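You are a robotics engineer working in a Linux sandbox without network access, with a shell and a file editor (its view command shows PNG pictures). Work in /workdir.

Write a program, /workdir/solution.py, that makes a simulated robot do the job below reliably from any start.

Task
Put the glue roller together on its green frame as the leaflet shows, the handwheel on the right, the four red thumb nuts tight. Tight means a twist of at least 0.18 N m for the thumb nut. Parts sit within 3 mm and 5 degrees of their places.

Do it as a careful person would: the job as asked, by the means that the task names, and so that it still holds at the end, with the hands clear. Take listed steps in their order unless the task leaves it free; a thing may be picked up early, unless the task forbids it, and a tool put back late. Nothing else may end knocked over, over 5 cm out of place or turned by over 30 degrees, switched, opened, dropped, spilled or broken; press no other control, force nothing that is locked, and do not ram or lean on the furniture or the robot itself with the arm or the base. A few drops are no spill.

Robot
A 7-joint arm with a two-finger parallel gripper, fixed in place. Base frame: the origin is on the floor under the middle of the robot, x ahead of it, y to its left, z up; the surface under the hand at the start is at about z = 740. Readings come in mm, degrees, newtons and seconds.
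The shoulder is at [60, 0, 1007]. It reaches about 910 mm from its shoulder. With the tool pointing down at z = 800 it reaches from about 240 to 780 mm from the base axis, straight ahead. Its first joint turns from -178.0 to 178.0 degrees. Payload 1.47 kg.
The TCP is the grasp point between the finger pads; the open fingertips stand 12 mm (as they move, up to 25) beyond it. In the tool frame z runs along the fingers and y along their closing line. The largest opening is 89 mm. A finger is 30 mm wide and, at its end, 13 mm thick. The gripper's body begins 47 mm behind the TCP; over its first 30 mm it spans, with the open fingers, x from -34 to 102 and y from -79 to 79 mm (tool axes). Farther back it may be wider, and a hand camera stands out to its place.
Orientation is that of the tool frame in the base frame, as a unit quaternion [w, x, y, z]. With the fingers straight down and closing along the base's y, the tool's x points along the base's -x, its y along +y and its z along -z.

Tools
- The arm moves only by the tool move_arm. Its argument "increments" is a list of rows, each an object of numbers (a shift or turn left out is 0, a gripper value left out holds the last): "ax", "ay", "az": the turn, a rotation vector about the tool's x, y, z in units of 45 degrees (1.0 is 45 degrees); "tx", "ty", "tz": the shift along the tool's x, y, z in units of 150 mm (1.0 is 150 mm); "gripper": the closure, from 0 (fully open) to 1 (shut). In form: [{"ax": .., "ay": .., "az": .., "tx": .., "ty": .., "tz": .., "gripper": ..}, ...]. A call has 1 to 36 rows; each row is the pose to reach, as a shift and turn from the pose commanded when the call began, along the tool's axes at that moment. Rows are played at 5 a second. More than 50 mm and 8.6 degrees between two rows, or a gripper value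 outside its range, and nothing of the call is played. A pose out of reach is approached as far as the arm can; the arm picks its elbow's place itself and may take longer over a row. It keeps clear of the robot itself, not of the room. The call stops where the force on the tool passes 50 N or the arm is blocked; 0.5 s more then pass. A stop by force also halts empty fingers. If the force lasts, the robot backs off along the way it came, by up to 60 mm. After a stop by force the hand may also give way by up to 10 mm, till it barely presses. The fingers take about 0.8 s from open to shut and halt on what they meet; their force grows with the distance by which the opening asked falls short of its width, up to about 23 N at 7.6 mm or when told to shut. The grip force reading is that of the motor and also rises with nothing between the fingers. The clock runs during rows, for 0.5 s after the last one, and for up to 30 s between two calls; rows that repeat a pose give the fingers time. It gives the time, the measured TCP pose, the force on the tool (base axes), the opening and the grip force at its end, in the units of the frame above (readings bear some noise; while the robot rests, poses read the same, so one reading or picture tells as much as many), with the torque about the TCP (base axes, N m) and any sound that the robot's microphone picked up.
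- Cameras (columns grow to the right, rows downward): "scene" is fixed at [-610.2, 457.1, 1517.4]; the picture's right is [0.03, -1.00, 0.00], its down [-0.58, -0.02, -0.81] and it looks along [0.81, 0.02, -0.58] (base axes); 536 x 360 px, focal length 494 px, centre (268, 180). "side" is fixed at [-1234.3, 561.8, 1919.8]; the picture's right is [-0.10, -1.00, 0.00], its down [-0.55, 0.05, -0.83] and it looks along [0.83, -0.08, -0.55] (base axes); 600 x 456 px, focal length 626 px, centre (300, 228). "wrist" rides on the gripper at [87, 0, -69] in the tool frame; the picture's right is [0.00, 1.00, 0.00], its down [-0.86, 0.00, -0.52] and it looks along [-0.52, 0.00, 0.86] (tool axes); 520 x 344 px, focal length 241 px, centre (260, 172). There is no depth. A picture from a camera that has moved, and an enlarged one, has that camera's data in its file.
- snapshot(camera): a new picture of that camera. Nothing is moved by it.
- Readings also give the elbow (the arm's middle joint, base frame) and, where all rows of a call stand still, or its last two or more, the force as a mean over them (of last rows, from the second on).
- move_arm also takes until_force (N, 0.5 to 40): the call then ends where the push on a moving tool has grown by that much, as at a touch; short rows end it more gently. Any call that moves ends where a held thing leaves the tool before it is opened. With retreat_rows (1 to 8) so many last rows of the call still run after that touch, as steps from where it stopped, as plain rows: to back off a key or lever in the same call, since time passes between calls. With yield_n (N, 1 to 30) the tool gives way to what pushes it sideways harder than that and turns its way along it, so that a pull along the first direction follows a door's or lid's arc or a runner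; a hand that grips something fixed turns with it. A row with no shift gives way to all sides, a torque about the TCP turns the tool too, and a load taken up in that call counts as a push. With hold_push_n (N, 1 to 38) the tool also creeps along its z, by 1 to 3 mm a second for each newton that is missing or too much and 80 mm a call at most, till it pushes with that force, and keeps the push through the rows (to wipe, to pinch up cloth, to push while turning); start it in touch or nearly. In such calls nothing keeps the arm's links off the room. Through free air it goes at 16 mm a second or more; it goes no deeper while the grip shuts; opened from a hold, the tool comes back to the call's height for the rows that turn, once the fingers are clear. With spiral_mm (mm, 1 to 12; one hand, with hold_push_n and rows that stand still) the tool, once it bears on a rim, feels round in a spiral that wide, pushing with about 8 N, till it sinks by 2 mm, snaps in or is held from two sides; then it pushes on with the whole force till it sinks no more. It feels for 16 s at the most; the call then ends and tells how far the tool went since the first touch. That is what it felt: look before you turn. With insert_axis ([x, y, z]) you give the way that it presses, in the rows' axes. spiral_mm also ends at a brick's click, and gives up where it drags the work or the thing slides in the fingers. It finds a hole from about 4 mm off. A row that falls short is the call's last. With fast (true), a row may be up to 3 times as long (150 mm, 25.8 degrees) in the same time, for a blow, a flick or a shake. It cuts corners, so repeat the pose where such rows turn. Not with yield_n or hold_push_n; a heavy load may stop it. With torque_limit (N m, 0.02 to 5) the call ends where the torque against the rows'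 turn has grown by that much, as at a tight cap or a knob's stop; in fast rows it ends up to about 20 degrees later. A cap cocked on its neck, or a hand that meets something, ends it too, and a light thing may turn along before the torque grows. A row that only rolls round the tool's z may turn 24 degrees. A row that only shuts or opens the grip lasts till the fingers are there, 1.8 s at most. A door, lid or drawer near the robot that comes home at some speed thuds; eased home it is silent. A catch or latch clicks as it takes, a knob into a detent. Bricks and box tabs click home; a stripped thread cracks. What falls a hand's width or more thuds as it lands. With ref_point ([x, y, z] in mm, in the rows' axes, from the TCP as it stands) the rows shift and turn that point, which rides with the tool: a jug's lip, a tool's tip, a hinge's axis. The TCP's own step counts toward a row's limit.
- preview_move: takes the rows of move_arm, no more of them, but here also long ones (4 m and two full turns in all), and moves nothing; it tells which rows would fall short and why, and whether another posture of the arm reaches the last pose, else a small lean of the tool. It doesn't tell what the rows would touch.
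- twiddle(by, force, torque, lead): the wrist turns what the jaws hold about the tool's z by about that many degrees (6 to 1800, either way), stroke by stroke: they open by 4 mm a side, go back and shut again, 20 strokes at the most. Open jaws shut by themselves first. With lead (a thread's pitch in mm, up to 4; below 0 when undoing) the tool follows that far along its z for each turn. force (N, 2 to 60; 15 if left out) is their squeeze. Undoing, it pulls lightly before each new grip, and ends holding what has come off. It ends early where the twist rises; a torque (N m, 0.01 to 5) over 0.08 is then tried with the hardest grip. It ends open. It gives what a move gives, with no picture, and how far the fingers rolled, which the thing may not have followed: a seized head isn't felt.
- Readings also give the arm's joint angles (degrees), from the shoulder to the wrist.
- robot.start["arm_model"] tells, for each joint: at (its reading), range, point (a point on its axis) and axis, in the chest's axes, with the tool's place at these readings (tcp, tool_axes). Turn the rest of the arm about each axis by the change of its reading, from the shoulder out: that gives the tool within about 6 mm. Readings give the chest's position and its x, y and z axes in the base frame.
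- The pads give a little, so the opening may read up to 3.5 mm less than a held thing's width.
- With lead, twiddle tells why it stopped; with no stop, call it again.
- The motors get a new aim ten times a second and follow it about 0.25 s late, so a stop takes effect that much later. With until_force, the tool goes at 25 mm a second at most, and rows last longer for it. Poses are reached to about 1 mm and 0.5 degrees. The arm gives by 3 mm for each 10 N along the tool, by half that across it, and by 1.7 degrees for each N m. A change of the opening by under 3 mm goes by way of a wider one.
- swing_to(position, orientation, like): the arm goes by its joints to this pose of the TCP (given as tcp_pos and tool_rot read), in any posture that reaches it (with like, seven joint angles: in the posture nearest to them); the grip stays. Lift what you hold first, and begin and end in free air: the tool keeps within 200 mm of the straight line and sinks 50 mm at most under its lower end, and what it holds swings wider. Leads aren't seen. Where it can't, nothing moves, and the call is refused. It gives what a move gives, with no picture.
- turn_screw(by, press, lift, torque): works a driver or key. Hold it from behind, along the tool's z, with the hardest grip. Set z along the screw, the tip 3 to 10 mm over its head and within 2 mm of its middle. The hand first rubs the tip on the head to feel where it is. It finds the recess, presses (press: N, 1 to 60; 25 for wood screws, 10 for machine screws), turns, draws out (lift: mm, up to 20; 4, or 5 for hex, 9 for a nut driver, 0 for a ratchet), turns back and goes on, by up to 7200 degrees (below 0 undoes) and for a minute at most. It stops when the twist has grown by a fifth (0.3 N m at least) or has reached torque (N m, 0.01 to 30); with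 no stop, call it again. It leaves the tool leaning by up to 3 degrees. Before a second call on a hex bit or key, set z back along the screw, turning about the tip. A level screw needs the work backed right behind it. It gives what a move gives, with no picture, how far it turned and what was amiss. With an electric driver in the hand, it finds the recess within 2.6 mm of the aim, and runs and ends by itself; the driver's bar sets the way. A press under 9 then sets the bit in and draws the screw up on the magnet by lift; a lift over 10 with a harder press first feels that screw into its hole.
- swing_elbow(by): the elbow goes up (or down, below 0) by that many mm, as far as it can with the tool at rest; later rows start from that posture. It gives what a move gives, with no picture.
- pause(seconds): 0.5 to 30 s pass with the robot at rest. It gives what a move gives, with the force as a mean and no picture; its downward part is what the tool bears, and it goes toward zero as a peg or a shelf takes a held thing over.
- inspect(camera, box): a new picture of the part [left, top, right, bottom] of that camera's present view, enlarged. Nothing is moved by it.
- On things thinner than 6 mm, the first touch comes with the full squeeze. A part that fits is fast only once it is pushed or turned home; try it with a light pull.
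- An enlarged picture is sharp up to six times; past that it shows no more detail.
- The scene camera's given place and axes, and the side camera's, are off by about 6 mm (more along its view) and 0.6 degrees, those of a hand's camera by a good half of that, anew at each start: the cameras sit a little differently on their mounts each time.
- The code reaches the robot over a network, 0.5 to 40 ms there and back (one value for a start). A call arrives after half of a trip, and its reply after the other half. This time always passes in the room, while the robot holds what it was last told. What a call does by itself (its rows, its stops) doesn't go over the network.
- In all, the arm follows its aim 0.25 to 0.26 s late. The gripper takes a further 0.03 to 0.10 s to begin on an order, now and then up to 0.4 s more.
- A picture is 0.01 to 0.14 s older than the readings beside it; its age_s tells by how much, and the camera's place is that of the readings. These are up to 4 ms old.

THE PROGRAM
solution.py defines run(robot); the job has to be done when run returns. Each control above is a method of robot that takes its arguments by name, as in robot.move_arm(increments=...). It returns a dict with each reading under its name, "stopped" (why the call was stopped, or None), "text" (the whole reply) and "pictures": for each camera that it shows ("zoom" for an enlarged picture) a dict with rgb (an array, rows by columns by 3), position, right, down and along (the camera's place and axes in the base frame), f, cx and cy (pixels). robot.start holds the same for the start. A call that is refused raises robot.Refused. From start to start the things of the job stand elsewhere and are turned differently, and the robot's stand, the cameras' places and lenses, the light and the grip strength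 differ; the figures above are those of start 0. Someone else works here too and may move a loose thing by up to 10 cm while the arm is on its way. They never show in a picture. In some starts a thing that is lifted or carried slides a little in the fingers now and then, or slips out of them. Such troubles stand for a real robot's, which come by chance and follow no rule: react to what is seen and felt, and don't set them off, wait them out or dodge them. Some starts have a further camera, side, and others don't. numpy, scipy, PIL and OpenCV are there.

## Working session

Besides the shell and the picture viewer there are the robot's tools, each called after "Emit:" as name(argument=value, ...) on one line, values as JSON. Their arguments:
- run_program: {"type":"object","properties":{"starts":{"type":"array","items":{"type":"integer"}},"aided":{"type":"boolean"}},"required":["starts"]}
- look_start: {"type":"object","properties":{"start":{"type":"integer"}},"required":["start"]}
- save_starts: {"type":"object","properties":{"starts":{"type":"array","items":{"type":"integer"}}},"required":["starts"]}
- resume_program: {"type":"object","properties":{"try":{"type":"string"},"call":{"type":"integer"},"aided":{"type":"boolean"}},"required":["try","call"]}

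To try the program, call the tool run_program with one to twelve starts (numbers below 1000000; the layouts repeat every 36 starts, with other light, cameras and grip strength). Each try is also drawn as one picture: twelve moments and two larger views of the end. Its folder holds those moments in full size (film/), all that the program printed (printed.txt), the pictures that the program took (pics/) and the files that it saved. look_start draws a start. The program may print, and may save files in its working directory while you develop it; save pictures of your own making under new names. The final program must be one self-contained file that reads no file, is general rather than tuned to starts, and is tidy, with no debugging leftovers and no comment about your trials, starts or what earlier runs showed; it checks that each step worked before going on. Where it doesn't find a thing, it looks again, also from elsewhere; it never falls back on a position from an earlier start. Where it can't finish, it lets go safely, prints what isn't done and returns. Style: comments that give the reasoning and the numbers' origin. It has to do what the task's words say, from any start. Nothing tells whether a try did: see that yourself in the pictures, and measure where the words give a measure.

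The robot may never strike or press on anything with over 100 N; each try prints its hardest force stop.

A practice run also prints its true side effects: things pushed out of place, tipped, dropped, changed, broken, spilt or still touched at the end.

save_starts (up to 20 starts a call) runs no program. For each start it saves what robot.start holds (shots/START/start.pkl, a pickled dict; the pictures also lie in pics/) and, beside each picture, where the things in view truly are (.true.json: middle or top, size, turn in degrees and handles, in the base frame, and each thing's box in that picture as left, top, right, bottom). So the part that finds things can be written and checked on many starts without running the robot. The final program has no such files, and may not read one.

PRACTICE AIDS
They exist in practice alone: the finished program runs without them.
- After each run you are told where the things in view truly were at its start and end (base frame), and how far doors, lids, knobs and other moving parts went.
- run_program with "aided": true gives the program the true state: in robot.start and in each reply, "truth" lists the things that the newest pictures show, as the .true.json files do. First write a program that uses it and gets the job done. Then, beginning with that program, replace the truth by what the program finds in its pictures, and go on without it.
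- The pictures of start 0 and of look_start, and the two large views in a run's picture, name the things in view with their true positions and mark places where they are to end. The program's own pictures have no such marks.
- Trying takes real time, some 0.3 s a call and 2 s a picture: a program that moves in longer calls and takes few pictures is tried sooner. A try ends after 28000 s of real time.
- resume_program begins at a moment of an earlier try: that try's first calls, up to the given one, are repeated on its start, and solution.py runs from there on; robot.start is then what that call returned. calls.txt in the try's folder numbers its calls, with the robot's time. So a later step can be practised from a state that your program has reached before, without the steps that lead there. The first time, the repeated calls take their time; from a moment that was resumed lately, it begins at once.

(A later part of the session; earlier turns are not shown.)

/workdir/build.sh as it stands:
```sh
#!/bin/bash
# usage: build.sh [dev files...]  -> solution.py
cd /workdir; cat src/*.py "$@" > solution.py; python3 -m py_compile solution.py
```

```bash
cd /workdir && cat src/60_hand.py src/70_skills.py
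```

```text
# ---------------------------------------------------------------- travelling and looking

class Hand:
    """The gripper with its camera: gets about among the things and looks at them."""

    def __init__(self, robot):
        self.robot, self.arm = robot, Arm(robot)
        self.world = None
        self.held, self.hold = None, None  # the thing in the fingers, and its pose in the tool's axes
        self.mount, self.balance = np.eye(4), None

    def boxes(self):
        boxes = hand_boxes(round(self.arm.gap))
        if self.held is None:
            return boxes
        corners = place(self.hold, self.held.kind.shape.corners)
        return np.vstack([boxes, [np.c_[corners.min(0), corners.max(0)]]])

    def aloft(self, T):
        """The pose raised, if need be, till the hand and its load are at cruising height."""
        lowest = place(T, self.boxes()[:, [0, 1, 2], Space.CORNERS].reshape(-1, 3))[:, 2].min()
        return raised(T, max(self.world.level + CRUISE - lowest, 0))

    def way_out(self, T, space):
        """From T straight up as far as need be or the arm reaches, then in
        toward the robot until there is room to turn at cruising height."""
        arm, top = self.arm, self.aloft(T)
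        up = raised(T, max([z for z in np.linspace(0, (top - T)[2, 3], 20) if arm.reaches(raised(T, z))], default=0))
        turning = np.array([spans(125, 125, (self.world.level + CRUISE - top[2, 3], 300))])
        for _ in range(20):
            if arm.posture(top).stretch < .97 and space.free(turning, pose(top[:3, 3]), 5):
                break
            top = arm.drawn_in(top, 15)
        return [up, top]

    def way_across(self, start, end):
        """A leaning hand swings its wrist about as it turns, which may overstretch the
        arm or straighten the wrist. Then it crosses nearer the robot, or more upright."""
        arm = self.arm

        def eased(T, inward, share):
            heading, lean = heading_and_lean(T)
            T = self.aloft(tool_pose(T[:3, 3], heading, share * lean))
            return arm.drawn_in(T, inward * (arm.posture(T).stretch > .7))

        ways = []
        for inward, share in sorted(itertools.product(range(0, 200, 20), (1, .5, 0)), key=lambda p: p[0] - 150 * p[1]):
            way = [start, eased(start, inward, share), eased(end, inward, share), end]
            path = [T for a, b in zip(way, way[1:]) for T in arm.line(a, b, 30, 8)]
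            ways.append((np.count_nonzero(~arm.turns_freely(np.array(path))), way[1:3]))
            if not ways[-1][0]:
                break
        return min(ways, key=lambda way: way[0])[1]

    def travel(self, goal):
        """To a pose that is free from above: directly if the way is clear, else over the top.
        A load stays low for as long as it can, lest it bounce far if it falls."""
        arm, space = self.arm, self.world.space(self.held)

        def clear(T, margin=10):
            return arm.turns_freely(T) and space.free(self.boxes(), T, margin) and arm.clears(T, space)

        route = []
        if not all(map(clear, arm.line(arm.aim, goal, 15, 8))):
            level = arm.line(arm.aim, raised(goal, (arm.aim - goal)[2, 3]), 15, 8) if self.held else []
            low = list(itertools.takewhile(lambda T: clear(T, 20) and arm.turns_freely(self.aloft(T)), level))[3:][-1:]
            out, back = self.way_out((low or [arm.aim])[0], space), self.way_out(goal, space)[::-1]
            route = low + out + self.way_across(out[-1], back[0]) + back
        for T in route + [goal]:
            if norm((T - arm.aim)[:3, 3]) > 1.5 or norm(turn_of(inv(T) @ arm.aim)) > 1:
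                arm.go(T)
                if T[2, 3] > self.world.level + CRUISE:
                    arm.raise_elbow()

    def unwind(self):
        """When the upper arm has passed by the upright, joints 1 and 3 may be left turned
        against each other, near their limits. With it upright they turn back on the spot."""
        arm = self.arm
        if abs(arm.reply["joint angles"][2]) < 75:
            return
        ahead = across(self.world.frame.middle - arm.shoulder, UP)
        over = arm.shoulder + (self.world.level + CRUISE + 130 - arm.shoulder[2]) * UP
        T = min((tool_pose(over + ahead * r, bearing(ahead) + 180) for r in range(300, 600, 10)),
                key=lambda T: abs(arm.posture(T).behind))
        self.travel(T)
        arm.unwind()

    def open_wide(self):
        if self.arm.closure and self.held is None:
            self.arm.fingers(OPENING)

    def shoot(self, points, zoom=None):
        """A picture by the hand's camera, centred on the points and enlarged to hold them."""
        size = np.array([520, 344])
        q = place(inv(self.arm.at @ CAMERA), np.atleast_2d(points))
        uv = np.clip(q[:, :2] / np.maximum(q[:, 2:], 20) * FOCAL + size / 2, 0, size)
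        zoom = zoom or np.clip((size / (np.ptp(uv, axis=0) + 30)).min(), 1, 5)
        half = size / 2 / zoom
        at = np.clip((uv.min(0) + uv.max(0)) / 2, half, size - half)
        reply = self.robot.inspect(camera="wrist", box=[float(v) for v in (*at - half, *at + half)])
        fingers = fingers_shape(round(self.arm.gap)), self.arm.at
        view = View(reply["pictures"]["zoom"], self.mount, fingers, self.balance)
        self.balance = view.balance
        return view

    def stations(self, target, elevation, distance, above_centre=12):
        """Reachable tool poses, all round, whose camera sees the target from
        that elevation; a little above the picture's centre is clear of the fingers."""
        found = []
        for heading in range(0, 360, 15):
            T = tool_pose((0, 0, 0), heading, (0, elevation - above_centre - 58.8, 0))
            camera = T @ CAMERA @ spin(0, above_centre)
            T[:3, 3] = target - camera[:3, 2] * distance - camera[:3, 3]
            if self.arm.reaches(T) and self.arm.turns_freely(T):
                found.append(T)
        return found

    def look_at(self, points, elevation, but=None, unlike=()):
        """Goes where most of these points show, from another side than the
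        views `unlike`, and takes an enlarged picture."""
        world, target = self.world, (points.min(0) + points.max(0)) / 2
        space, others = world.space(self.held), world.bodies(but, self.held)
        sample = some(points, 30)
        nearest = 170 + .8 * norm(np.ptp(points, axis=0))

        def merit(T):
            eye = (T @ CAMERA)[:3, 3]
            ray = (eye - target) / norm(eye - target)
            hidden = np.zeros(len(sample), bool)
            for shape, P in others:
                if norm((P[:3, 3] - target)[:2]) < 280:
                    hidden |= shape.hides(place(inv(P), eye), place(inv(P), sample))
            alike = max([ray @ (v.eye - target) / norm(v.eye - target) for v in unlike], default=0)
            twist = self.arm.posture(T).twist
            effort = abs(twist - self.arm.reply["joint angles"][6]) / 1500 + (twist / 400) ** 2
            return -3 * hidden.mean() - 2 * max(alike - .8, 0) - effort - norm(eye - target) / 1500

        for lower in (0, 15, 30):
            found = [T for distance in (nearest, nearest + 70, nearest + 160)
                     for T in self.stations(target, elevation - lower, distance)
                     if space.free(hand_boxes(0, OPENING / 2), T, 15)]
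            if found:
                self.travel(max(found, key=merit))
                self.open_wide()
                return self.shoot(np.vstack([points + d for d in 12 * np.vstack([np.eye(3), -np.eye(3)])]))
        raise Lost([but], "the camera can get to no place from which to look")


# ---------------------------------------------------------------- taking and fitting parts

GIVE = .15         # mm that the arm gives sideways for each newton
TIGHT = .18        # N m, as the task asks
TIGHTEN_TO = .3    # N m: a good margin over that, and about what the pads can pass on


class Fitter(Surveyor):
    """Takes parts, and sets them on their seats or down on the bench."""

    def shift(self, by, **options):
        """A move from the present aim; in touch with something, that is what counts."""
        return self.arm.move(pose(by) @ self.arm.aim, **options)

    def take(self, plan):
        arm, thing, grip = self.arm, plan.thing, plan.grip
        kind, T = thing.kind, thing.T @ grip.T
        arm.fingers(grip.width + 2 * plan.play)
        self.travel(raised(T, LIFT_OFF))
        self.last_look(thing)
        thing.examined = False
        thing.failed.append(grip.T)  # until it has proved itself
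        if arm.move(raised(T, 30), stride=5, until_force=3) or (
                arm.move(T, stride=2.5, until_force=3) and norm((arm.at - T)[:3, 3]) > 1.5):
            raise Trouble(f"the fingers met something on the way to the {kind.name}")
        arm.fingers(0)
        if abs(arm.gap - grip.width) > min(2.5, grip.width / 2):
            gap = arm.gap
            arm.fingers(grip.width + 2 * plan.play)
            raise Trouble(f"the fingers closed to {gap:.0f} mm on the {kind.name}, not {grip.width:.0f}")
        self.held, self.width = thing, grip.width
        self.hold = self.centred(inv(arm.at) @ thing.T, inv(grip.T))
        self.carry(self.shift(30 * UP, stride=3, until_force=15))
        self.carry(arm.go(raised(T, LIFT_OFF), stride=10))
        thing.failed.pop()

    def drag(self, plan):
        """Presses the shut fingertips on a thing and slides it: they grip better than the bench does."""
        arm, thing = self.arm, plan.thing
        T = thing.T @ plan.grip.T
        arm.fingers(0)
        self.travel(raised(T, 50))
        thing.examined, thing.strayed = False, True
        if not arm.move(raised(T, -6), stride=2.5, until_force=3) or (arm.at - T)[2, 3] > 8:
            raise Trouble(f"the fingertips did not come down on the {thing.kind.name}")
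        self.shift((plan.goal - thing.T)[:3, 3], stride=4, hold_push_n=6)
        note('dragged', (arm.at - T)[:3, 3], (plan.goal - thing.T)[:3, 3], arm.force)
        arm.lose_aim()
        thing.T = pose((arm.at - T)[:3, 3] * [1, 1, 0]) @ thing.T
        self.shift(50 * UP, stride=6, until_force=15)

    def last_look(self, thing):
        """Someone may have moved the thing, or another next to it, while the hand was on its way."""
        kind, others = thing.kind, self.world.bodies(thing)
        view = self.shoot(thing.skin)
        seen = fit(kind.shape, thing.T, [view], (3, 2, 1.5), (3, 3, .1, .1, .1, 3), others)
        match = agreement(kind, seen, [view], others)
        note('last look', d6(inv(thing.T) @ seen), match); keep(view, [thing.body], 'last', others)
        if match is not None and (match < FOUND - .15 or norm((seen - thing.T)[:3, 3]) > 2.5):
            raise Lost([thing], f"the {kind.name} is no longer where it was seen")
        self.check_around(thing)

    @staticmethod
    def centred(hold, like):
        """The pads square a thing up between them: of its pose in the tool only
        x, z and the turn about y stay free; the rest is as in `like`."""
        turn = turn_of(hold @ inv(like))[1]
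        T = spin(1, turn) @ like
        T[[0, 2], 3] = hold[[0, 2], 3]
        return T

    def holding(self):
        return self.held is not None and abs(self.arm.gap - self.width) < min(2.5, self.width / 2)

    def carry(self, stopped=None):
        """Checks, after a move, that the thing is still in the fingers and has come along."""
        if not self.holding():
            raise Trouble(f"the {self.held.kind.name} slipped out of the fingers")
        if stopped:
            raise Trouble(f"the {self.held.kind.name} caught on something: {stopped}")

    def check_hold(self):
        """Looks where the held thing now sits; returns whether it has slid or swung between
        the pads. One picture tells its depth poorly, so that takes a clearly better fit."""
        arm, kind = self.arm, self.held.kind
        view = self.shoot(place(arm.at @ self.hold, kind.shape.skin))
        record('hold', self, self.held, [view])

        def attempt(hold, spread, reaches=(4, 3, 2, 1.5, 1, 1, .7)):
            seen = fit(kind.shape, arm.at @ hold, [view], reaches, spread, axes=arm.at[:3, :3])
            return outline_share(kind.shape, seen, [view]), inv(arm.at) @ seen

        kept = attempt(self.hold, (.3, .3, .1, .05, .15, .05), (2, 1.5, 1, .7))
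        nudged = attempt(self.hold, (1, .3, 1, .1, 1, .1), (3, 2, 1.5, 1, 1, .7))
        pivot = (0, 0, tip_depth(self.width) - 6)
        tries = [attempt(pose((0, 0, slide)) @ about(pivot, spin(1, swing)) @ self.hold, (5, .5, 3, .3, 8, .3))
                 for swing in (0, 12, -12, 25, -25) for slide in (0, 6)]
        # Its weight may swing a thing down, but not up.
        lever = np.cross(arm.at[2, :3], place(self.hold, kind.centre) - pivot)[1]
        moved = best_of([t for t in tries if turn_of(t[1] @ inv(self.hold))[1] * lever > -40])
        slid = moved[0] > max(kept[0], nudged[0], .33) + .12
        note('in hand', slid, kept[0], nudged[0], moved[0], moved[0] and d6(moved[1] @ inv(self.hold)))
        self.hold = self.centred((moved if slid else kept)[1], self.hold)
        keep(view, [(kind.shape, arm.at @ self.hold)], 'hold')
        return slid

    def press_down(self, to, force=4):
        """Lowers the held thing's origin to that height; returns how far above it it stopped."""
        def height():
            return (self.arm.at @ self.hold)[2, 3] - to

        if height() < 12 or not self.shift(-(height() - 6) * UP, stride=3, until_force=force):
            self.shift(-height() * UP, stride=1, until_force=force)
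        self.carry()
        return height()

    def offset_from(self, goal):
        return (self.arm.at @ self.hold - goal)[:3, 3] * [1, 1, 0]

    def home_in(self, goal, height):
        """Brings the held thing to that height over its goal. A move lands up
        to a millimetre or two off, but the readings are true: the last
        stretch is made in steps, each of which takes out the miss of the one before."""
        self.carry(self.arm.go(raised(goal, height + 6) @ inv(self.hold), stride=8))
        for _ in range(3):
            note('home', self.offset_from(goal))
            self.carry(self.shift(-self.offset_from(goal) - 2 * UP, stride=1.5))
        note('homed', self.offset_from(goal))

    def feel_about(self, radius, back=np.zeros(3)):
        """Shifts by `back` and circles with a light push, so that the thing
        drops into a guide whose rim it stands on."""
        start = pose(back - UP) @ self.arm.aim  # 1 mm is a push of 3 N
        circle = [pose((x, y, 0)) @ start for x, y in ring((0, 0), radius, 12)]
        self.arm.play([start] * 2 + circle + circle[:1] + [start] * 3)

    def rock(self):
        """Tilts the held thing to and fro about its foot while it sinks, which
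        squares it between the pads if it has jammed askew in its guide."""
        aim = self.arm.aim
        foot = min(self.hold[:3, 3], place(self.hold, 2 * self.held.kind.shape.middle), key=lambda p: place(aim, p)[2])
        swings = 7 * np.sin(np.arange(25) * np.pi / 6) * np.linspace(1, .4, 25)
        self.arm.play([raised(aim @ about(foot, spin(1, a)), -.3 * i) for i, a in enumerate(swings)], until_force=12)
        self.arm.move(pose((self.arm.aim - aim)[:3, 3] * UP) @ aim, swing=2)

    def ease(self):
        """Gives way to what pushes the held thing aside."""
        push = self.arm.force * [1, 1, 0]
        if norm(push) > 1.5:
            self.shift(np.clip(GIVE * push, -1.5, 1.5))

    def insert(self, step, goal):
        """Lowers the held part onto its seat, feeling its way into the guides, and lets go."""
        arm, kind = self.arm, step.kind
        # The wiper is only 2 mm shorter than the posts are apart. Turned
        # askew it passes between them with 3 mm to spare at each end.
        askew = spin(2, 14 * (kind is WIPER))
        clear = 133 if kind is WIPER else step.rise + 10
        self.carry(self.travel(raised(goal, max(clear, 175 - step.seat[2])) @ askew @ inv(self.hold)))
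        slid = self.check_hold()
        T = goal @ inv(self.hold)
        fall = self.world.space(self.held).lift_needed(hand_boxes(self.width, RELEASE_PLAY), T, .7)
        note('fall', fall)
        if fall > step.fall + 3 or slid and not arm.reaches(T, ease=1):
            raise Trouble(f"the {kind.name} has slid in the fingers too far to be seated")
        if kind is WIPER:
            self.carry(arm.go(raised(goal, clear) @ askew @ inv(self.hold), stride=5))
            if self.press_down(goal[2, 3] + step.rise + 15, 2.5) > 1.5:
                raise Trouble("the wiper bar does not pass between the posts")
            self.carry(arm.move(raised(T, step.rise + 15), swing=2))
            self.ease()
        else:
            self.home_in(goal, step.rise + 4)
        # A nut's thread starts 5 mm up; a part that is well down its guide slides on by itself.
        depth = fall + 1 if fall else -1.5
        enough = 7.5 if kind is NUT else max(depth + 3, min(step.fall, 6))
        for radius in (.6, .9, 1.3, .6, 1.8, 2.4, .9, 0):
            above = self.press_down(goal[2, 3] + depth, 4 + 3 * (radius > 1)) + depth
            note('down', d6(inv(goal) @ arm.at @ self.hold), self.world.frame.T[:3, :3].T @ arm.force)
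            if above < enough or not radius:
                break
            on_rim = above > step.rise - 1.5
            self.feel_about(radius, -self.offset_from(goal) * on_rim)
            if not on_rim:
                self.ease()
            if step.rise > 20 and kind.radius < 25 and step.rise - 20 < above < step.rise - 1.5 and radius > 1:
                self.rock()
        # If it is well within its guides, only the fingers may be what jams it. A look will tell.
        if above > step.rise - min(.3 * step.rise, 15):
            raise Trouble(f"the {kind.name} sticks {above:.0f} mm above its seat")
        self.let_go(goal)

    def set_down(self, goal):
        """Puts the held thing on the bench, by feel: level, if the hand has room to make up for a slide."""
        arm, kind, T = self.arm, self.held.kind, goal @ inv(self.hold)
        self.carry(self.travel(raised(T, LIFT_OFF)))
        self.check_hold()
        level = goal @ inv(self.hold)
        if arm.reaches(level, ease=1) and self.world.space(self.held).lift_needed(
                hand_boxes(self.width, RELEASE_PLAY), level, 1) < 4:
            T = level
        T = raised(T, kind.lowest(goal) - kind.lowest(T @ self.hold))
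        self.carry(arm.go(raised(T, 40), stride=10))
        if self.press_down((T @ self.hold)[2, 3] - 2, 3) > 9:
            self.world.bench[cells(place(inv(self.world.frame.T) @ goal, kind.shape.skin))] = False
            raise Trouble(f"something is in the place where the {kind.name} was to be put down")
        self.let_go(goal)

    def let_go(self, T):
        """Opens the fingers, with the thing believed at T, and draws them up and away."""
        thing, arm = self.held, self.arm
        arm.fingers(self.width + 2 * RELEASE_PLAY)
        thing.T, self.held = T, None
        if self.shift(30 * UP, stride=3, until_force=6):
            raise Trouble(f"the fingers caught on the {thing.kind.name}")
        self.shift((LIFT_OFF - 30) * UP, stride=10, until_force=6)

    def check_seat(self, step, thing):
        """Looks from two sides how a part sits; one that has stuck is somewhere up its guide."""
        kind, goal, others = thing.kind, step.goal_for(thing, self.world), self.world.bodies(thing)
        thing.T, views, tries = goal, [], []
        for elevation in (60, 50, 75):
            views.append(self.look_at(thing.skin, elevation, thing, views))
            if len(views) > 1:
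                tries = []
                for dz in np.arange(0, step.rise + 8, 8):
                    if best_of(tries)[0] < GOOD - .1:
                        P = fit(kind.shape, raised(goal, dz), views, (5, 4, 3, 2, 1.5, 1, 1), (3, 3, 5, 3, 3, 3), others)
                        tries.append(((agreement(kind, P, views, others) or 0) - .05 * bool(dz), P))
                if best_of(tries)[0] > FOUND:
                    break
        match, seen = best_of(tries)
        note('seat', d6(inv(goal) @ seen), match, len(views)); keep(views[0], [(kind.shape, seen)], 'seat', others)
        if match < FOUND - .15:
            raise Lost([thing], f"the {kind.name} is not to be seen on its seat")
        seen = raised(seen, .5)  # bright edges bloom outward, which makes things look that much lower
        x, y, z = (seen - goal)[:3, 3]
        tilt = norm(turn_of(inv(goal) @ seen) * [1, 1, kind is not NUT])
        seated = np.hypot(x, y) < 2.8 and -3.5 < z < 2 and tilt < 4.5  # the seat itself keeps a part from being low
        thing.T, thing.examined = goal if seated else seen, True
        return seated

    def tighten(self, nut):
        """Screws a nut down its stud; returns the greatest twist that it was felt to bear."""
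        arm = self.arm
        # The fingertips stay 8 mm over the bridge bar, and sink 3 mm in a call.
        spot = np.r_[nut.T[:2, 3], self.world.level + STEPS[-1].seat[2] + 8 + tip_depth(26)]
        T = min((tool_pose(spot, heading) for heading in range(0, 360, 15)), key=lambda T: abs(arm.posture(T).twist))
        arm.fingers(42)
        self.travel(raised(T, 40))
        if arm.move(T, stride=2.5, until_force=3):
            raise Trouble("the fingers met something on the way to a thumb nut")
        twists = []
        for _ in range(8):  # a call makes two and a half turns, and the thread has five and a half
            stopped = arm.twiddle(by=1800, lead=1, torque=TIGHTEN_TO)
            note('twiddle', stopped, arm.reply.get('fingers rolled'), arm.reply.get('strokes'), arm.at[2, 3] - spot[2], arm.reply.get('sound'))
            if stopped:
                told = re.search(r"(\d\.\d+) N m", stopped)
                twists.append(TIGHTEN_TO if "torque asked" in stopped else float(told[1]) if told else 0)
                if twists[-1] > TIGHT + .06 or len(twists) == 4:
                    break
            arm.fingers(42)
            arm.go(tool_pose(spot, heading_and_lean(arm.at)[0]), stride=3)
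        arm.fingers(42)
        self.shift(40 * UP, stride=4, until_force=6)
        return max(twists, default=0)
```

```bash
cd /workdir && grep -n "" runs/023_start107/calls.txt | sed -n 425,445p | cut -c1-200; dev/L 023_start107 200 | tail -25
```

```text
425:425 1005.2 s move_arm
426:426 1009.4 s move_arm
427:427 1011.7 s move_arm
428:428 1011.7 s inspect
429:429 1011.7 s inspect
430:430 1013.7 s move_arm
431:431 1015.0 s move_arm
432:432 1015.0 s inspect
433:433 1015.0 s inspect
434:434 1017.6 s move_arm
435:435 1019.0 s move_arm
436:436 1019.0 s inspect
437:437 1019.0 s inspect
438:438 1035.7 s move_arm
439:439 1037.0 s move_arm
440:440 1037.0 s inspect
441:441 1041.7 s move_arm
442:442 1041.8 s inspect
443:443 1043.3 s move_arm
444:444 1044.6 s move_arm
445:445 1049.8 s move_arm
PRINT orange wiper bar: there is no room to take hold of the orange wiper bar and seat it
examined orange wiper bar [0.0, -5.3, 2.6, -103.3, 0.2, 0.1] 0.96 3 [0.1, 102.5, 10.6, 0.0, 141.0, -111.6] 2
FIND ['orange wiper bar'] -> [('orange wiper bar', [0.1, 102.5, 10.7, 0.0, 141.0, -111.6])]
PRINT orange wiper bar: there is no room to take hold of the orange wiper bar and seat it
examined orange wiper bar [0.4, 27.7, -5.6, 0.1, -110.5, 142.0] 0.93 3 [0.3, 69.7, 2.4, -75.8, -0.2, 0.1] 2
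FIND ['orange wiper bar'] -> [('orange wiper bar', [0.3, 69.7, 2.8, -75.8, -0.2, 0.1])]
PRINT orange wiper bar: there is no room to take hold of the orange wiper bar and seat it
examined orange wiper bar [-0.2, -5.3, 2.9, -104.1, 0.1, 0.1] 0.95 3 [0.2, 102.6, 10.9, 0.0, 141.8, -110.6] 2
FIND ['orange wiper bar'] -> [('orange wiper bar', [0.2, 102.6, 11.2, 0.0, 141.8, -110.6])]
PRINT orange wiper bar: there is no room to take hold of the orange wiper bar and seat it
suspects [(852, [0.1, 102.7, 10.1]), (615, [1.5, 71.2, -6.6])]
examined orange wiper bar [0.3, -1.2, 33.7, -176.3, -0.1, 0.2] 0.95 3 [0.4, 69.7, 3.1, -76.4, -0.2, 0.0] 2
FIND ['orange wiper bar'] -> [('orange wiper bar', [0.4, 69.7, 3.1, -76.4, -0.2, 0.0])]
PRINT orange wiper bar: there is no room to take hold of the orange wiper bar and seat it
suspects [(847, [0.1, 69.0, 3.8]), (642, [0.4, 101.8, 14.1])]
examined orange wiper bar [0.3, -1.2, 34.3, -0.7, 179.8, 6.2] 0.96 3 [0.3, 102.6, 10.5, 0.0, 140.8, -111.9] 2
FIND ['orange wiper bar'] -> [('orange wiper bar', [0.3, 102.6, 10.6, 0.0, 140.8, -111.9])]
PRINT orange wiper bar: there is no room to take hold of the orange wiper bar and seat it
examined orange wiper bar [-0.3, -5.2, 2.5, -0.2, -141.4, -111.3] 0.92 3 [0.2, 102.7, 10.5, 103.6, -0.0, 0.2] 2
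FIND ['orange wiper bar'] -> [('orange wiper bar', [0.2, 102.7, 10.9, 103.6, -0.0, 0.2])]
PRINT orange wiper bar: there is no room to take hold of the orange wiper bar and seat it
examined orange wiper bar [-0.1, -5.4, 2.4, -103.7, 0.3, 0.2] 0.95 3 [0.3, 102.9, 10.4, 0.2, 141.3, -111.0] 2
FIND ['orange wiper bar'] -> [('orange wiper bar', [0.3, 102.9, 11.2, 0.2, 141.3, -111.0])]
PRINT orange wiper bar: there is no room to take hold of the orange wiper bar and seat it
PRINT Stopped: the orange wiper bar could not be fitted. Not done: orange wiper bar, white spacer block, white spacer block, rubber roller, black, black, bridge bar, bridge bar, thumb nut, thumb nut, 
```

```bash
cd /workdir && dev/L 023_start107 160 | grep -n -E "checkpoint|DROP|FIND" | head -30; ls runs/023_start107/state*; cat dev/L; sed -n 395,424p runs/023_start107/calls.txt | cut -c1-100 | tr '\n' ';'
```

```text
9:DROP brass mid [-23.7, 37.0, 200.8, -3.1, -2.4, 97.4]
14:FIND ['brass'] -> [('brass', [-0.2, 40.1, 11.3, -1.2, -0.0, 96.7])]
64:DROP feed table lift [473.4, 44.9, 89.0, -2.4, 4.5, 71.0]
67:FIND ['feed table'] -> [('feed table', [491.1, 43.6, 4.1, 2.4, 3.8, 59.1])]
78:DROP orange wiper bar top [7.3, 94.1, 199.8, -3.7, 7.3, -179.6]
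82:FIND ['orange wiper bar'] -> [('orange wiper bar', [0.3, 69.7, 3.0, -76.3, -0.2, -0.1])]
85:FIND ['orange wiper bar'] -> [('orange wiper bar', [0.1, 102.7, 11.0, 0.1, 141.2, -111.3])]
89:FIND ['orange wiper bar'] -> [('orange wiper bar', [0.2, 102.9, 11.0, 0.1, 141.3, -111.1])]
92:FIND ['orange wiper bar'] -> [('orange wiper bar', [0.5, 69.7, 3.4, -76.4, -0.5, -0.3])]
95:FIND ['orange wiper bar'] -> [('orange wiper bar', [0.1, 102.5, 10.7, 0.0, 141.0, -111.6])]
98:FIND ['orange wiper bar'] -> [('orange wiper bar', [0.3, 69.7, 2.8, -75.8, -0.2, 0.1])]
101:FIND ['orange wiper bar'] -> [('orange wiper bar', [0.2, 102.6, 11.2, 0.0, 141.8, -110.6])]
105:FIND ['orange wiper bar'] -> [('orange wiper bar', [0.4, 69.7, 3.1, -76.4, -0.2, 0.0])]
109:FIND ['orange wiper bar'] -> [('orange wiper bar', [0.3, 102.6, 10.6, 0.0, 140.8, -111.9])]
112:FIND ['orange wiper bar'] -> [('orange wiper bar', [0.2, 102.7, 10.9, 103.6, -0.0, 0.2])]
115:FIND ['orange wiper bar'] -> [('orange wiper bar', [0.3, 102.9, 11.2, 0.2, 141.3, -111.0])]
runs/023_start107/state0.pkl
runs/023_start107/state1.pkl
runs/023_start107/state2.pkl
runs/023_start107/state3.pkl
runs/023_start107/state4.pkl
runs/023_start107/state5.pkl
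#!/bin/bash
grep -v '^#v\|^home \|^elbow\|^homed\|^checkpoint\|^STOP stopped in row .*left the tool' /workdir/runs/$1/log.txt | sed 's/np.float64//g; s/; the commanded pose is now the measured one//; s/the arm was stopped: stopped in //; s/ bearing block//g; s/array//g; s/  */ /g; s/\(\.[0-9][0-9]\)[0-9]*/\1/g' | cut -c1-${2:-200}
395 929.5 s move_arm;396 931.4 s move_arm;397 931.4 s inspect;398 935.7 s move_arm;399 937.0 s move_arm;400 937.0 s inspect;401 939.9 s move_arm;402 939.9 s inspect;403 944.2 s move_arm;404 944.2 s inspect;405 945.7 s move_arm;406 947.3 s move_arm;407 952.4 s move_arm;408 954.9 s move_arm;409 956.5 s move_arm;410 957.8 s move_arm;411 957.8 s inspect;412 977.7 s move_arm;413 980.0 s move_arm;414 980.0 s inspect;415 980.1 s inspect;416 983.5 s move_arm;417 987.2 s move_arm;418 989.1 s move_arm;419 992.4 s move_arm;420 994.8 s move_arm;421 996.5 s move_arm;422 997.8 s move_arm;423 999.5 s move_arm;424 1001.3 s move_arm;
```

```bash
cd /workdir && cat src/50_world.py
```

```text
# ---------------------------------------------------------------- room to move

BENCH_LEVEL = 740
CRUISE = 200  # height of the lowest point on the way across: 30 over the studs
CELL = 4      # of the bench's map, which is laid out in the frame's axes
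BENCH_GRID = np.stack(np.meshgrid(np.arange(-900., 900, CELL), np.arange(-400., 500, CELL), 0), -1)[:, :, 0]


def cells(points):
    """The map's rows and columns at these points."""
    col, row = np.moveaxis(np.round((points - BENCH_GRID[0, 0])[..., :2] / CELL).astype(int), -1, 0)
    return np.clip(row, 0, len(BENCH_GRID) - 1), np.clip(col, 0, BENCH_GRID.shape[1] - 1)


class Thing:
    def __init__(self, kind, T):
        self.kind, self.T = kind, T
        self.examined = False  # measured from close by since it last moved
        self.strayed = False   # found again after it went missing, so it may lie any way up
        self.home = False      # seen on its seat
        self.failed = []       # grips that did not work on it

    @property
    def body(self):
        return self.kind.shape, self.T

    @property
    def middle(self):
        return place(self.T, self.kind.shape.middle)

    @property
    def skin(self):
        return place(self.T, self.kind.shape.skin)


def crossing(boxes, points, way):
    """How far along `way` the boxes can be shifted and still hold one of the
    points; 0 if they meet none from where they are on."""
    way = np.where(np.abs(way) < 1e-4, 1e-4, way)
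    q = np.ascontiguousarray((points / way).T, np.float32)
    ends = np.sort(boxes / way[:, None], axis=2).astype(np.float32)
    enter = reduce(np.maximum, [q[k] - ends[:, k, 1:] for k in range(3)])
    leave = reduce(np.minimum, [q[k] - ends[:, k, :1] for k in range(3)])
    return leave[enter < leave].max(initial=0)


class Space:
    """Obstacles: points on things, the bench top, and walls (normal, offset)."""
    CORNERS = np.array(list(itertools.product((0, 1), repeat=3)))

    def __init__(self, points, level, walls):
        self.points, self.level, self.walls = np.asfortranarray(points), level, walls

    def near(self, spot, radius=300):
        return Space(self.points[norm(self.points[:, :2] - spot[:2], axis=1) < radius], self.level, self.walls)

    def distance_to_line(self, a, b):
        """From the nearest of the points that stand high enough to matter."""
        points = self.points[self.points[:, 2] > min(a[2], b[2]) - FOREARM_ROOM] - a
        share = np.clip(points @ (b - a) / norm(b - a) ** 2, 0, 1)
        return norm(points - share[:, None] * (b - a), axis=1).min(initial=np.inf)

    def lift_needed(self, boxes, T, margin):
        """How far the boxes, posed at T, must be raised to be free there and above."""
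        corners = place(T, boxes[:, [0, 1, 2], self.CORNERS].reshape(-1, 3))
        if any((corners @ normal).max() > offset - 2 * margin for normal, offset in self.walls):
            return np.inf
        low, high = corners.min(0), corners.max(0)
        x, y, z = self.points.T
        reach = 2 * margin
        under = (x > low[0] - reach) & (x < high[0] + reach) & (y > low[1] - reach) & (y < high[1] + reach)
        points = (self.points[under & (z > low[2] - reach)] - T[:3, 3]) @ T[:3, :3]
        return max(self.level + 1 - low[2], crossing(boxes + [-margin, margin], points, T[2, :3]))

    def free(self, boxes, T, margin):
        return self.lift_needed(boxes, T, margin) <= 0


class World:
    """Where everything is believed to be."""

    def __init__(self, frame):
        self.frame = frame
        self.things = []
        self.clutter = np.zeros((0, 3))  # points on whatever else stands on the bench
        self.walls = []
        self.bench = np.zeros(BENCH_GRID.shape[:2], bool)  # where the bare top has been seen
        self.top = None                  # the bench top's x and y ranges, in the frame's axes
        self.leaflet = np.full(BENCH_GRID.shape[1], 1e4)  # the y of its foot at each x of the grid

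    @property
    def level(self):
        return self.frame.T[2, 3]

    def bodies(self, *but):
        return [t.body for t in [self.frame] + self.things if t not in but]

    def loose(self, *but):
        return [t for t in self.things if t.kind.handles and not t.home and t not in but]

    def lacks(self, kind):
        return kind.count - sum(t.kind is kind for t in self.things)

    def on_top(self, spots):
        """Which of these places (x, y) lie on the bench top and not behind the leaflet's foot."""
        local = (spots[:, :2] - self.frame.T[:2, 3]) @ self.frame.T[:2, :2]
        before = local[:, 1] < np.interp(local[:, 0], BENCH_GRID[0, :, 0], self.leaflet)
        return before & ((local > self.top[:, 0]) & (local < self.top[:, 1])).all(1)

    def clashes(self, new):
        """Whether a supposed thing would take much the same room as a known one."""
        def within(a, b):
            shape, points = b.kind.shape, place(inv(b.T), a.skin)
            if not b.kind.handles:
                return (shape.distance(points) < -1).mean()
            return ((points > shape.low - 1) & (points < shape.high + 1)).all(1).mean() * bool(a.kind.handles)

        return any(max(within(new, t), within(t, new)) > .2 for t in [self.frame] + self.things
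                   if norm(t.middle - new.middle) < t.kind.radius + new.kind.radius + 60)

    def space(self, *but):
        points = [t.skin for t in [self.frame] + self.things if t not in but]
        return Space(np.vstack(points + [self.clutter]), self.level, self.walls)

    def over(self, kind, T, *but):
        """Loose things that reach over a thing lying at T, or into its place, rather than lie under it."""
        back, found = inv(T), []
        for other in self.loose(*but):
            if norm((other.middle - T[:3, 3])[:2]) < kind.radius + other.kind.radius + 40:
                points = place(back, other.skin - 2 * UP)  # less 2 mm for what merely touches
                above, below = [kind.shape.hides(place(back, T[:3, 3] + a * 1e4 * UP), points).sum() for a in SIDES]
                if above > 2 + below / 4:
                    found.append(other)
        return found

    def pinned(self, thing, *but):
        """Whether another lies on it. Two that seem to lie on each other only touch."""
        return any(thing not in self.over(other.kind, other.T, other) for other in self.over(thing.kind, thing.T, thing, *but))

    def touching(self, thing, within):
        """The other loose things that come so near it."""
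        return [t for t in self.loose(thing) if thing.kind.shape.distance(place(inv(thing.T), t.skin)).min() < within]

    def room(self, usable, *but):
        """For each cell of the map, how far it is to one that is not usable or has something on it."""
        bare = usable.astype(np.uint8)
        bare[cells(place(inv(self.frame.T), self.space(*but).points))] = 0
        return cv2.distanceTransform(bare, cv2.DIST_L2, 5) * CELL


# ---------------------------------------------------------------- grips

class Grip:
    """The tool's pose in a thing's axes, the width held, and what speaks against it."""

    def __init__(self, T, width, cost):
        self.T, self.width, self.cost = T, width, cost


@lru_cache(None)
def grips(kind):
    """All ways to lay the pads on the kind's handles. A good one has much of
    the pad on the face, with the thing's weight hanging right under it."""
    found = []
    for handle, width, half, (low, high) in kind.handles:
        face = np.array([(u, 0, z) for u in np.linspace(-half, half, 2 * int(half) + 1)
                         for z in np.linspace(low, high, int(high - low) + 1)])
        face, tip = place(handle, face), tip_depth(width)
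        for flip, tilt in itertools.product((0, 180), range(0, 360, 10)):
            R = handle @ spin(2, flip) @ spin(1, tilt) @ DOWN
            local, centre = place(inv(R), face), place(inv(R), kind.centre)
            x, z = local[:, 0], local[:, 2]
            shifts = [s for s in range(-70, 71, 5 if half < 20 else 7) if x.min() - 9 < centre[0] + s < x.max() + 9]
            for shift, bite in itertools.product(shifts, (3.5, 4.8, 7, 10, 14, 19, 26)):
                under = np.abs(x - centre[0] - shift) <= 15
                depth = z[under].min() + bite
                touch = under & (z <= depth - .5)
                if touch.sum() < 12 or depth > z[under].max() + 15:
                    continue
                area = touch.sum() * (bite if low == high else 1)
                lever = norm([x[touch].mean() - centre[0], shift / 2, centre[1]])
                cost = 60 / np.sqrt(area) + 12 / bite + lever / (4 + np.hypot(x[touch].std(), z[touch].std()))
                found.append(Grip(R @ pose((centre[0] + shift, 0, depth - tip)), width, cost))
    return found, np.array([g.T for g in found]), np.array([g.cost for g in found])


def posture_costs(arm, tools):
    """Upright, untwisted and well bent suits the wrist best; past 62 degrees of lean it would meet the bench."""
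    lean = np.degrees(np.arccos(np.clip(-tools[:, 2, 2], -1, 1)))
    fine = lean < 62
    fine[fine] = arm.reaches(tools[fine]) & arm.reaches(raised(tools[fine], LIFT_OFF))
    costs = np.full(len(tools), np.inf)
    _, twist, _, bend = arm.posture(tools[fine])
    costs[fine] = lean[fine] / 15 + (twist / 120) ** 2 + np.maximum(LEAST_BEND - bend, 0)
    return costs


class Plan:
    """Take a thing by this grip with the fingers `play` wider a side, and
    bring it to the goal. With a grip of no width it is dragged there."""

    def __init__(self, thing, grip, play, goal, cost):
        self.thing, self.grip, self.play, self.goal, self.cost = thing, grip, play, goal, cost


RELEASE_PLAY = 3.5  # the pads give by up to 1.75 a side; as much again frees the thing
LIFT_OFF = 85       # straight up by this much clears a standing spacer


class Mover:
    """Plans moves of one thing from where it lies, for a step or else to put it down."""

    def __init__(self, arm, thing, space, step=None):
        self.arm, self.thing, self.space, self.here = arm, thing, space, space.near(thing.T[:3, 3])
        self.fall = step.fall if step else 0
        options, tools, costs = grips(thing.kind)
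        costs = costs + posture_costs(arm, thing.T @ tools)
        for T in thing.failed:
            costs += 8 * ((norm(tools[:, :3, 3] - T[:3, 3], axis=1) < 15) & (np.abs(tools[:, :3, 1] @ T[:3, 1]) > .8))
        if step:  # held by one wall, a thing droops too much to be fitted
            costs[np.abs((tools[:, :3, 1] * tools[:, :3, 3]).sum(1)) > 20] = np.inf
        if step and thing.kind is NUT:  # the tool's z has to be the thread's axis
            costs[(tools[:, 2, 2] > -.999) | (norm(tools[:, :2, 3], axis=1) > .1)] = np.inf
        usable = np.flatnonzero(np.isfinite(costs))
        self.options, self.tools, self.costs = [options[i] for i in usable], tools[usable], costs[usable]
        self.rooms = {}

    def room_to_take(self, grip):
        """How much wider than the thing the fingers can come down, and the cost of that little."""
        if grip not in self.rooms:
            T, skin = self.thing.T @ grip.T, place(inv(grip.T), self.thing.kind.shape.skin)
            slant = int(abs(T[2, 1]) * 8)  # fingers that close at a slant still rise straight up
            room = None, np.inf
            for play, margin, cost in ((2, 1, 9), (3.5, 2, 3), (5, 3.5, 1), (8, 6, 0)):
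                if not self.here.free(hand_boxes(grip.width, play + slant), T, margin) or crossing(
                        hand_boxes(grip.width + 2 * play) + [-1, 1], skin, -UP):
                    break
                room = play + slant, cost
            self.rooms[grip] = room if room[0] and self.arm.clears(T, self.space) else (None, np.inf)
        return self.rooms[grip]

    def plan(self, goals):
        """The best grip that has room at the thing and at one of the goals, or None."""
        costs = np.array([self.costs + posture_costs(self.arm, goal @ self.tools) for goal in goals])
        there = [self.space.near(goal[:3, 3]) for goal in goals]
        best, least = None, np.inf
        for k in np.argsort(costs, axis=None):
            g, i = divmod(k, len(self.options))
            if costs[g, i] >= least:
                break
            grip = self.options[i]
            play, cost = self.room_to_take(grip)
            if costs[g, i] + cost < least:
                T, boxes = goals[g] @ grip.T, hand_boxes(grip.width, RELEASE_PLAY)
                short, snug = [there[g].lift_needed(boxes, T, margin) for margin in (1.5, 4)]
                cost += costs[g, i] + (short > 0) + short / 4 + 3 * (snug > short + 4)
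                if short <= self.fall and cost < least and self.arm.clears(raised(T, short), self.space):
                    best, least = Plan(self.thing, grip, play, goals[g], cost), cost
        return best


def merit_of_places(arm, world, spots, room):
    """Of spots in the frame's axes: room for the hand all round, far
    from the bench's edges, neither at arm's length nor close in."""
    tools = np.array([tool_pose(p, 0) for p in place(world.frame.T, spots * [1, 1, 0] + LIFT_OFF * UP)])
    edge = np.abs(spots[:, :2, None] - world.top).min((1, 2))
    return np.minimum(room, 70) + np.minimum(edge, 140) / 2 - 400 * np.maximum(np.abs(arm.posture(tools).stretch - .65) - .2, 0)


def free_places(arm, world, thing, turns, without=()):
    """For each of the best places to put a thing down, the poses it may have there, so
    many turns from upright: on bare bench, with room round it and within easy reach.
    A roller needs a cradle."""
    kind, F = thing.kind, world.frame.T
    postures = [side for side in kind.sides if kind.turns(side) == turns]
    if not postures:
        return []
    if kind.rolls:
        cradles = [raised(t.T, kind.rest) for t in world.things if t.kind is CRADLE]
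        return [[T, T @ spin(2, 180)] for T in cradles if not world.over(kind, T, thing, *without)]
    distance = world.room(world.bench, thing, *without)
    spots = BENCH_GRID[::3, ::3][distance[::3, ::3] > 12]
    poses = [spin(2, heading) @ side for side in postures for heading in range(0, 360, 30)]
    footprints = [np.unique(np.round(place(T, kind.shape.skin) * [1, 1, 0] / 6), axis=0) * 6 for T in poses]
    room = np.array([distance[cells(spots[:, None] + footprint)].min(1) for footprint in footprints]).T
    merit = merit_of_places(arm, world, spots, room.max(1))
    best = []
    for i in np.argsort(norm(place(F, spots) - thing.middle, axis=1) / 40 - merit):
        if room[i].max() > 12 and len(best) < 8 and all(norm(spots[i] - spots[k]) > 60 for k in best):
            best.append(i)
    return [[F @ pose(spots[i]) @ T for T, r in zip(poses, room[i]) if r > max(12, .5 * room[i].max())] for i in best]


def plans_aside(arm, world, thing, turns, without=()):
    """Moves that leave the thing in a free place, so many turns from upright:
    the best one to each place, then the next best."""
    mover, places = Mover(arm, thing, world.space(thing, *without)), free_places(arm, world, thing, turns, without)
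    for _ in range(2):
        for goals in places:
            plan = mover.plan(goals) if goals else None
            goals[:] = [goal for goal in goals if plan and goal is not plan.goal]
            if plan:
                yield plan


def better_places(arm, world, thing, without):
    """For each way that a thing can slide along the bench, the shift that
    leaves it best placed, if that is with room round it; the best first."""
    kind, F, skin = thing.kind, world.frame.T, thing.skin
    space = world.space(thing, *without)
    distance = world.room(world.on_top(place(F, BENCH_GRID.reshape(-1, 3))).reshape(world.bench.shape), thing, *without)

    def merit(shift):
        room = distance[cells(place(inv(F), skin + shift))].min()
        return merit_of_places(arm, world, place(inv(F), [thing.middle + shift]), room)[0] if room > 14 else -np.inf

    def gap(shift):
        points = space.near(thing.middle + shift, kind.radius + 40).points
        return kind.shape.distance(place(inv(thing.T), points - shift)).min(initial=1)

    def slides(shift):  # it may go on grazing what it touches now
        return gap(shift) > gap(0 * UP) - 1 and world.on_top(skin + shift).all()

    found = [best_of((merit(shift) - norm(shift) / 20, shift)
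                     for shift in itertools.takewhile(slides, np.outer(np.arange(10, 300, 10), way)))
             for way in ring((0, 0), 1, 24) @ F[:3, :2].T]
    return [shift for gain, shift in sorted(found, key=lambda f: -f[0]) if shift is not None and gain > merit(0 * UP) + 8]


def plan_drag(arm, world, thing, without=()):
    """Where the fingers have no room round a thing, their shut tips may still press on
    its top and slide it to a place where they have. That may take several pulls."""
    kind, boxes, space = thing.kind, hand_boxes(0), world.space(thing, *without)
    shifts = [] if kind.rolls or kind.lowest(thing.T) > world.level + 18 else better_places(arm, world, thing, without)
    if not shifts:
        return None

    def clear(T):
        return (arm.reaches(T) and arm.reaches(raised(T, 50), ease=1)
                and space.free(boxes, raised(T, 2), 2) and arm.clears(T, space))

    size, tools = kind.shape.high - kind.shape.low, []
    along = sorted((d for d in range(-60, 61, 20) if abs(d) < size.max() / 2 - 8), key=abs)
    for lean, d, heading in itertools.product((0, 10, -10, 20, -20), along, range(0, 360, 30)):
        spot = place(thing.T, kind.centre) + d * thing.T[:3, size.argmax()] * [1, 1, 0] - 30 * UP
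        T = tool_pose(spot, bearing(world.frame.T[:, 0]) + heading, (0, lean, 0))
        T = T @ pose((13 * np.sign(lean), 0, -tip_depth(0)))  # a leaning tip presses with its corner
        tools.append(raised(T, Space(thing.skin, world.level, []).lift_needed(boxes, T, 0)))

    def first_pull(steps):
        """The press that gets farthest through these shifts, and how far, if others can take over from there."""
        best = 0, None
        for T in tools:  # a less central or upright press has to get clearly farther
            if best[0] < len(steps) and all(clear(pose(steps[k]) @ T) for k in (0, min(best[0] + 2, len(steps) - 1))):
                best = best_of([best, (len(list(itertools.takewhile(lambda step: clear(pose(step) @ T), steps))), T)])
        n, T = best
        if n == len(steps) or n > 4 and first_pull(steps[n - 1:]):
            return Plan(thing, Grip(inv(thing.T) @ T, 0, 0), 0, pose(steps[n - 1]) @ thing.T, 0)

    for shift in shifts[:3]:
        end = pose(shift) @ kind.squared(thing.T)
        mover = Mover(arm, Thing(kind, raised(end, world.level - kind.lowest(end))), space)
        if any(mover.room_to_take(grip)[0] for grip in mover.options):
            if plan := first_pull(np.linspace(0 * UP, shift, round(norm(shift) / 10) + 1)):
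                return plan
    return None


def plan_step(arm, world, step):
    """The next move toward a step: its part to the seat if that can be done at once,
    else the part to a free place for a fresh grip, else out of the way with what
    hinders either, else a drag. Returns the plan and whether it ends on the seat."""
    kind, seat = step.kind, world.frame.T @ pose(step.seat)
    parts = sorted((t for t in world.loose() if t.kind is kind), key=lambda t: (not t.examined, kind.turns(t.T)))

    def to_seat(thing, *without):
        if not world.pinned(thing, *without) and not world.over(kind, seat, thing, *without):
            return Mover(arm, thing, world.space(thing, *without), step).plan([seat @ S for S in kind.symmetries])

    def moves(thing, most_turns, without):
        """To free places, the more upright ones first. One move makes one turn at most."""
        if not world.pinned(thing, *without):
            for turns in range(max(thing.kind.turns(thing.T) - 1, 0), most_turns + 1):
                yield from plans_aside(arm, world, thing, turns, without)

    def aside(thing, *without):
        plans = moves(thing, thing.kind.turns(thing.T), without)
        return next((plan for plan in plans if norm((plan.goal - thing.T)[:3, 3]) > 40), None)

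    def drag(thing, *without):
        if not world.pinned(thing, *without):
            return plan_drag(arm, world, thing, without)

    def for_fresh_grip(thing, *without):
        """A move that leaves the part a turn more upright, or where the next move gets on."""
        turns = kind.turns(thing.T)
        for plan in moves(thing, turns, without):
            after = Thing(kind, plan.goal)
            if turns == 0:
                gets_on = to_seat(after, thing, *without)
            else:
                gets_on = kind.turns(plan.goal) < turns or any(moves(after, turns - 1, (thing, *without)))
            if gets_on:
                return plan

    def hindrances(move, thing):
        """The fewest loose things that must go for the move to work. The hand needs about 130 mm round it."""
        near = world.touching(thing, 130 + 150 * (move is drag))
        near += [t for t in world.touching(Thing(kind, seat), 130) if move is to_seat and t not in near + [thing]]
        if not near or not move(thing, *near):
            return []
        for other in sorted(near, key=lambda t: -norm(t.middle - thing.middle)):
            if move(thing, *(t for t in near if t is not other)):
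                near.remove(other)
        return near

    def making_way(move, thing, tried=()):
        """A move that takes something out of the way of this one for good, or out of the way of that."""
        def helps(plan):
            if plan:
                other, before = plan.thing, plan.thing.T
                other.T = plan.goal
                works = move(thing, *(t for t in hindering if t is not other))
                other.T = before
                return works

        hindering = hindrances(move, thing)
        attempts = [moves(t, t.kind.turns(t.T), ()) for t in hindering] + [map(drag, hindering)]
        deeper = (making_way(aside, t, (*tried, thing, *hindering)) for t in hindering if t not in tried)
        return next(itertools.chain(filter(helps, itertools.chain(*attempts)), filter(None, deeper)), None)

    # A tumbled part is better set upright first: straight to its seat, the hand would lean far over.
    ways = sorted(itertools.product((to_seat, for_fresh_grip), parts),
                  key=lambda way: way[0] is to_seat and kind.turns(way[1].T) > 0)
    for move, thing in ways:
        if plan := move(thing):
            return plan, move is to_seat
    for move, thing in ways + list(itertools.product((drag, aside), parts)):
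        if plan := move in (drag, aside) and move(thing) or making_way(move, thing):
            return plan, False
    raise NoRoom(parts + [t for part in parts for t in world.touching(part, 15) if t not in parts],
                 f"there is no room to take hold of the {kind.name} and seat it")


# ---------------------------------------------------------------- the leaflet's steps

class Step:
    """One part and its seat in the frame's axes.
    entry: the height of the part's origin at which it first meets a guide
    fall: how far it may slide down its guide by itself, where the hand can't follow"""

    def __init__(self, kind, seat, entry, fall=0):
        self.kind, self.seat, self.fall = kind, np.array(seat, float), fall
        self.rise = entry - seat[2]

    def goal_for(self, thing, world):
        """Of the seat's poses that look alike, the one turned most as the thing is."""
        goals = [world.frame.T @ pose(self.seat) @ S for S in self.kind.symmetries]
        return min(goals, key=lambda goal: norm(turn_of(inv(goal) @ thing.T)))

    def is_over_seat(self, thing, world):
        """Whether a thing is on this seat or in the guides that lead to it."""
        goal = self.goal_for(thing, world)
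        x, y, z = (thing.T - goal)[:3, 3]
        return np.hypot(x, y) < 5 and z < self.rise + 12 and norm(turn_of(inv(goal) @ thing.T)) < 25


def both_sides(kind, z, entry, fall=0):
    return [Step(kind, (85 * a, 0, z), entry, fall) for a in SIDES]


STEPS = (both_sides(BRASS, 29, 144, 44) + [Step(TROUGH, (0, 0, 12), 17)]
         + [Step(STEEL, (0, 0, 49), 54)]
         + [Step(FEED, (0, -80, 66), 72), Step(WIPER, (0, 28.5, 46), 67, 10)]
         + both_sides(SPACER, 49, 144) + [Step(RUBBER, (0, 0, 123), 128)]
         + both_sides(BLACK, 123, 144, 4) + both_sides(BRIDGE, 144.7, 169)
         + [Step(NUT, (85 * a, 33 * b, 153.7), 169) for a, b in ((-1, -1), (-1, 1), (1, -1), (1, 1))])
```

```bash
cd /workdir && echo "RESUME=('runs/023_start107',5,107)" > dev/res.py && ./build.sh dev/hook.py dev/res.py
```

```text
(no output)
```

Emit:
resume_program(try="023_start107", call=437, aided=true)

```text
start 107: the program ran to its end; ended at 1250 s after 363 calls; force stops 3, the hardest at 59 N; side effects: none; picture: runs/024_start107/film.png
truly, at the start (base frame, mm): steel glue roller middle [29.0, 649.0, 778.0], turned -45.0 degrees; rubber roller middle [82.0, 718.0, 778.0], turned -45.0 degrees; glue trough middle [150.0, 759.0, 754.0], turned -41.0 degrees; feed table middle [643.0, 216.0, 755.0], turned 26.0 degrees; orange wiper bar middle [361.0, 601.0, 765.0], turned -45.0 degrees; brass bearing block middle [591.0, 518.0, 750.0], turned -91.0 degrees; white spacer block middle [489.0, 242.0, 777.0], turned -63.0 degrees; black bearing block middle [306.0, 337.0, 751.0], turned -92.0 degrees; bridge bar middle [583.0, 350.0, 761.0], turned -45.0 degrees; brass bearing block middle [341.0, 549.0, 750.0], turned -128.0 degrees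; white spacer block middle [378.0, 367.0, 777.0], turned -100.0 degrees; black bearing block middle [463.0, 567.0, 751.0], turned 86.0 degrees; bridge bar middle [619.0, 315.0, 761.0], turned -45.0 degrees; thumb nut middle [395.0, 425.0, 748.0], turned 180.0 degrees; thumb nut middle [484.0, 368.0, 748.0], turned 95.0 degrees; thumb nut middle [423.0, 501.0, 748.0], turned -158.0 degrees
truly, at the end (base frame, mm): steel glue roller middle [29.0, 649.0, 778.0], turned -45.0 degrees; rubber roller middle [82.0, 718.0, 778.0], turned -45.0 degrees; glue trough middle [150.0, 759.0, 754.0], turned -41.0 degrees; feed table middle [643.0, 216.0, 755.0], turned 26.0 degrees; orange wiper bar middle [361.0, 601.0, 765.0], turned -45.0 degrees; brass bearing block middle [216.0, 576.0, 780.0], turned 134.0 degrees; white spacer block middle [489.0, 242.0, 777.0], turned -63.0 degrees; black bearing block middle [306.0, 337.0, 751.0], turned -92.0 degrees; bridge bar middle [583.0, 350.0, 761.0], turned -45.0 degrees; brass bearing block middle [285.0, 559.0, 762.0], turned -126.0 degrees; white spacer block middle [378.0, 367.0, 777.0], turned -100.0 degrees; black bearing block middle [463.0, 567.0, 751.0], turned 86.0 degrees; bridge bar middle [619.0, 315.0, 761.0], turned -45.0 degrees; thumb nut middle [395.0, 425.0, 748.0], turned 180.0 degrees; thumb nut middle [484.0, 368.0, 748.0], turned 95.0 degrees; thumb nut middle [423.0, 501.0, 748.0], turned -158.0 degrees
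orange wiper bar: the arm was stopped: no headway
orange wiper bar: the arm was stopped: no headway
orange wiper bar: the arm was stopped: no headway
orange wiper bar: the arm was stopped: no headway
orange wiper bar: the arm was stopped: no headway
orange wiper bar: the arm was stopped: no headway
orange wiper bar: the arm was stopped: no headway
orange wiper bar: the arm was stopped: no headway
orange wiper bar: the arm was stopped: no headway
orange wiper bar: the arm was stopped: no headway
orange wiper bar: the arm was stopped: no headway
orange wiper bar: the arm was stopped: no headway
Stopped: the orange wiper bar could not be fitted. Not done: orange wiper bar, white spacer block, white spacer block, rubber roller, black bearing block, black bearing block, bridge bar, bridge bar, thumb nut, thumb nut, thumb nut, thumb nut
{'aside': 69, 'swings': 0, 'back': 0} 994 {'move_arm': (363, 294)}
```

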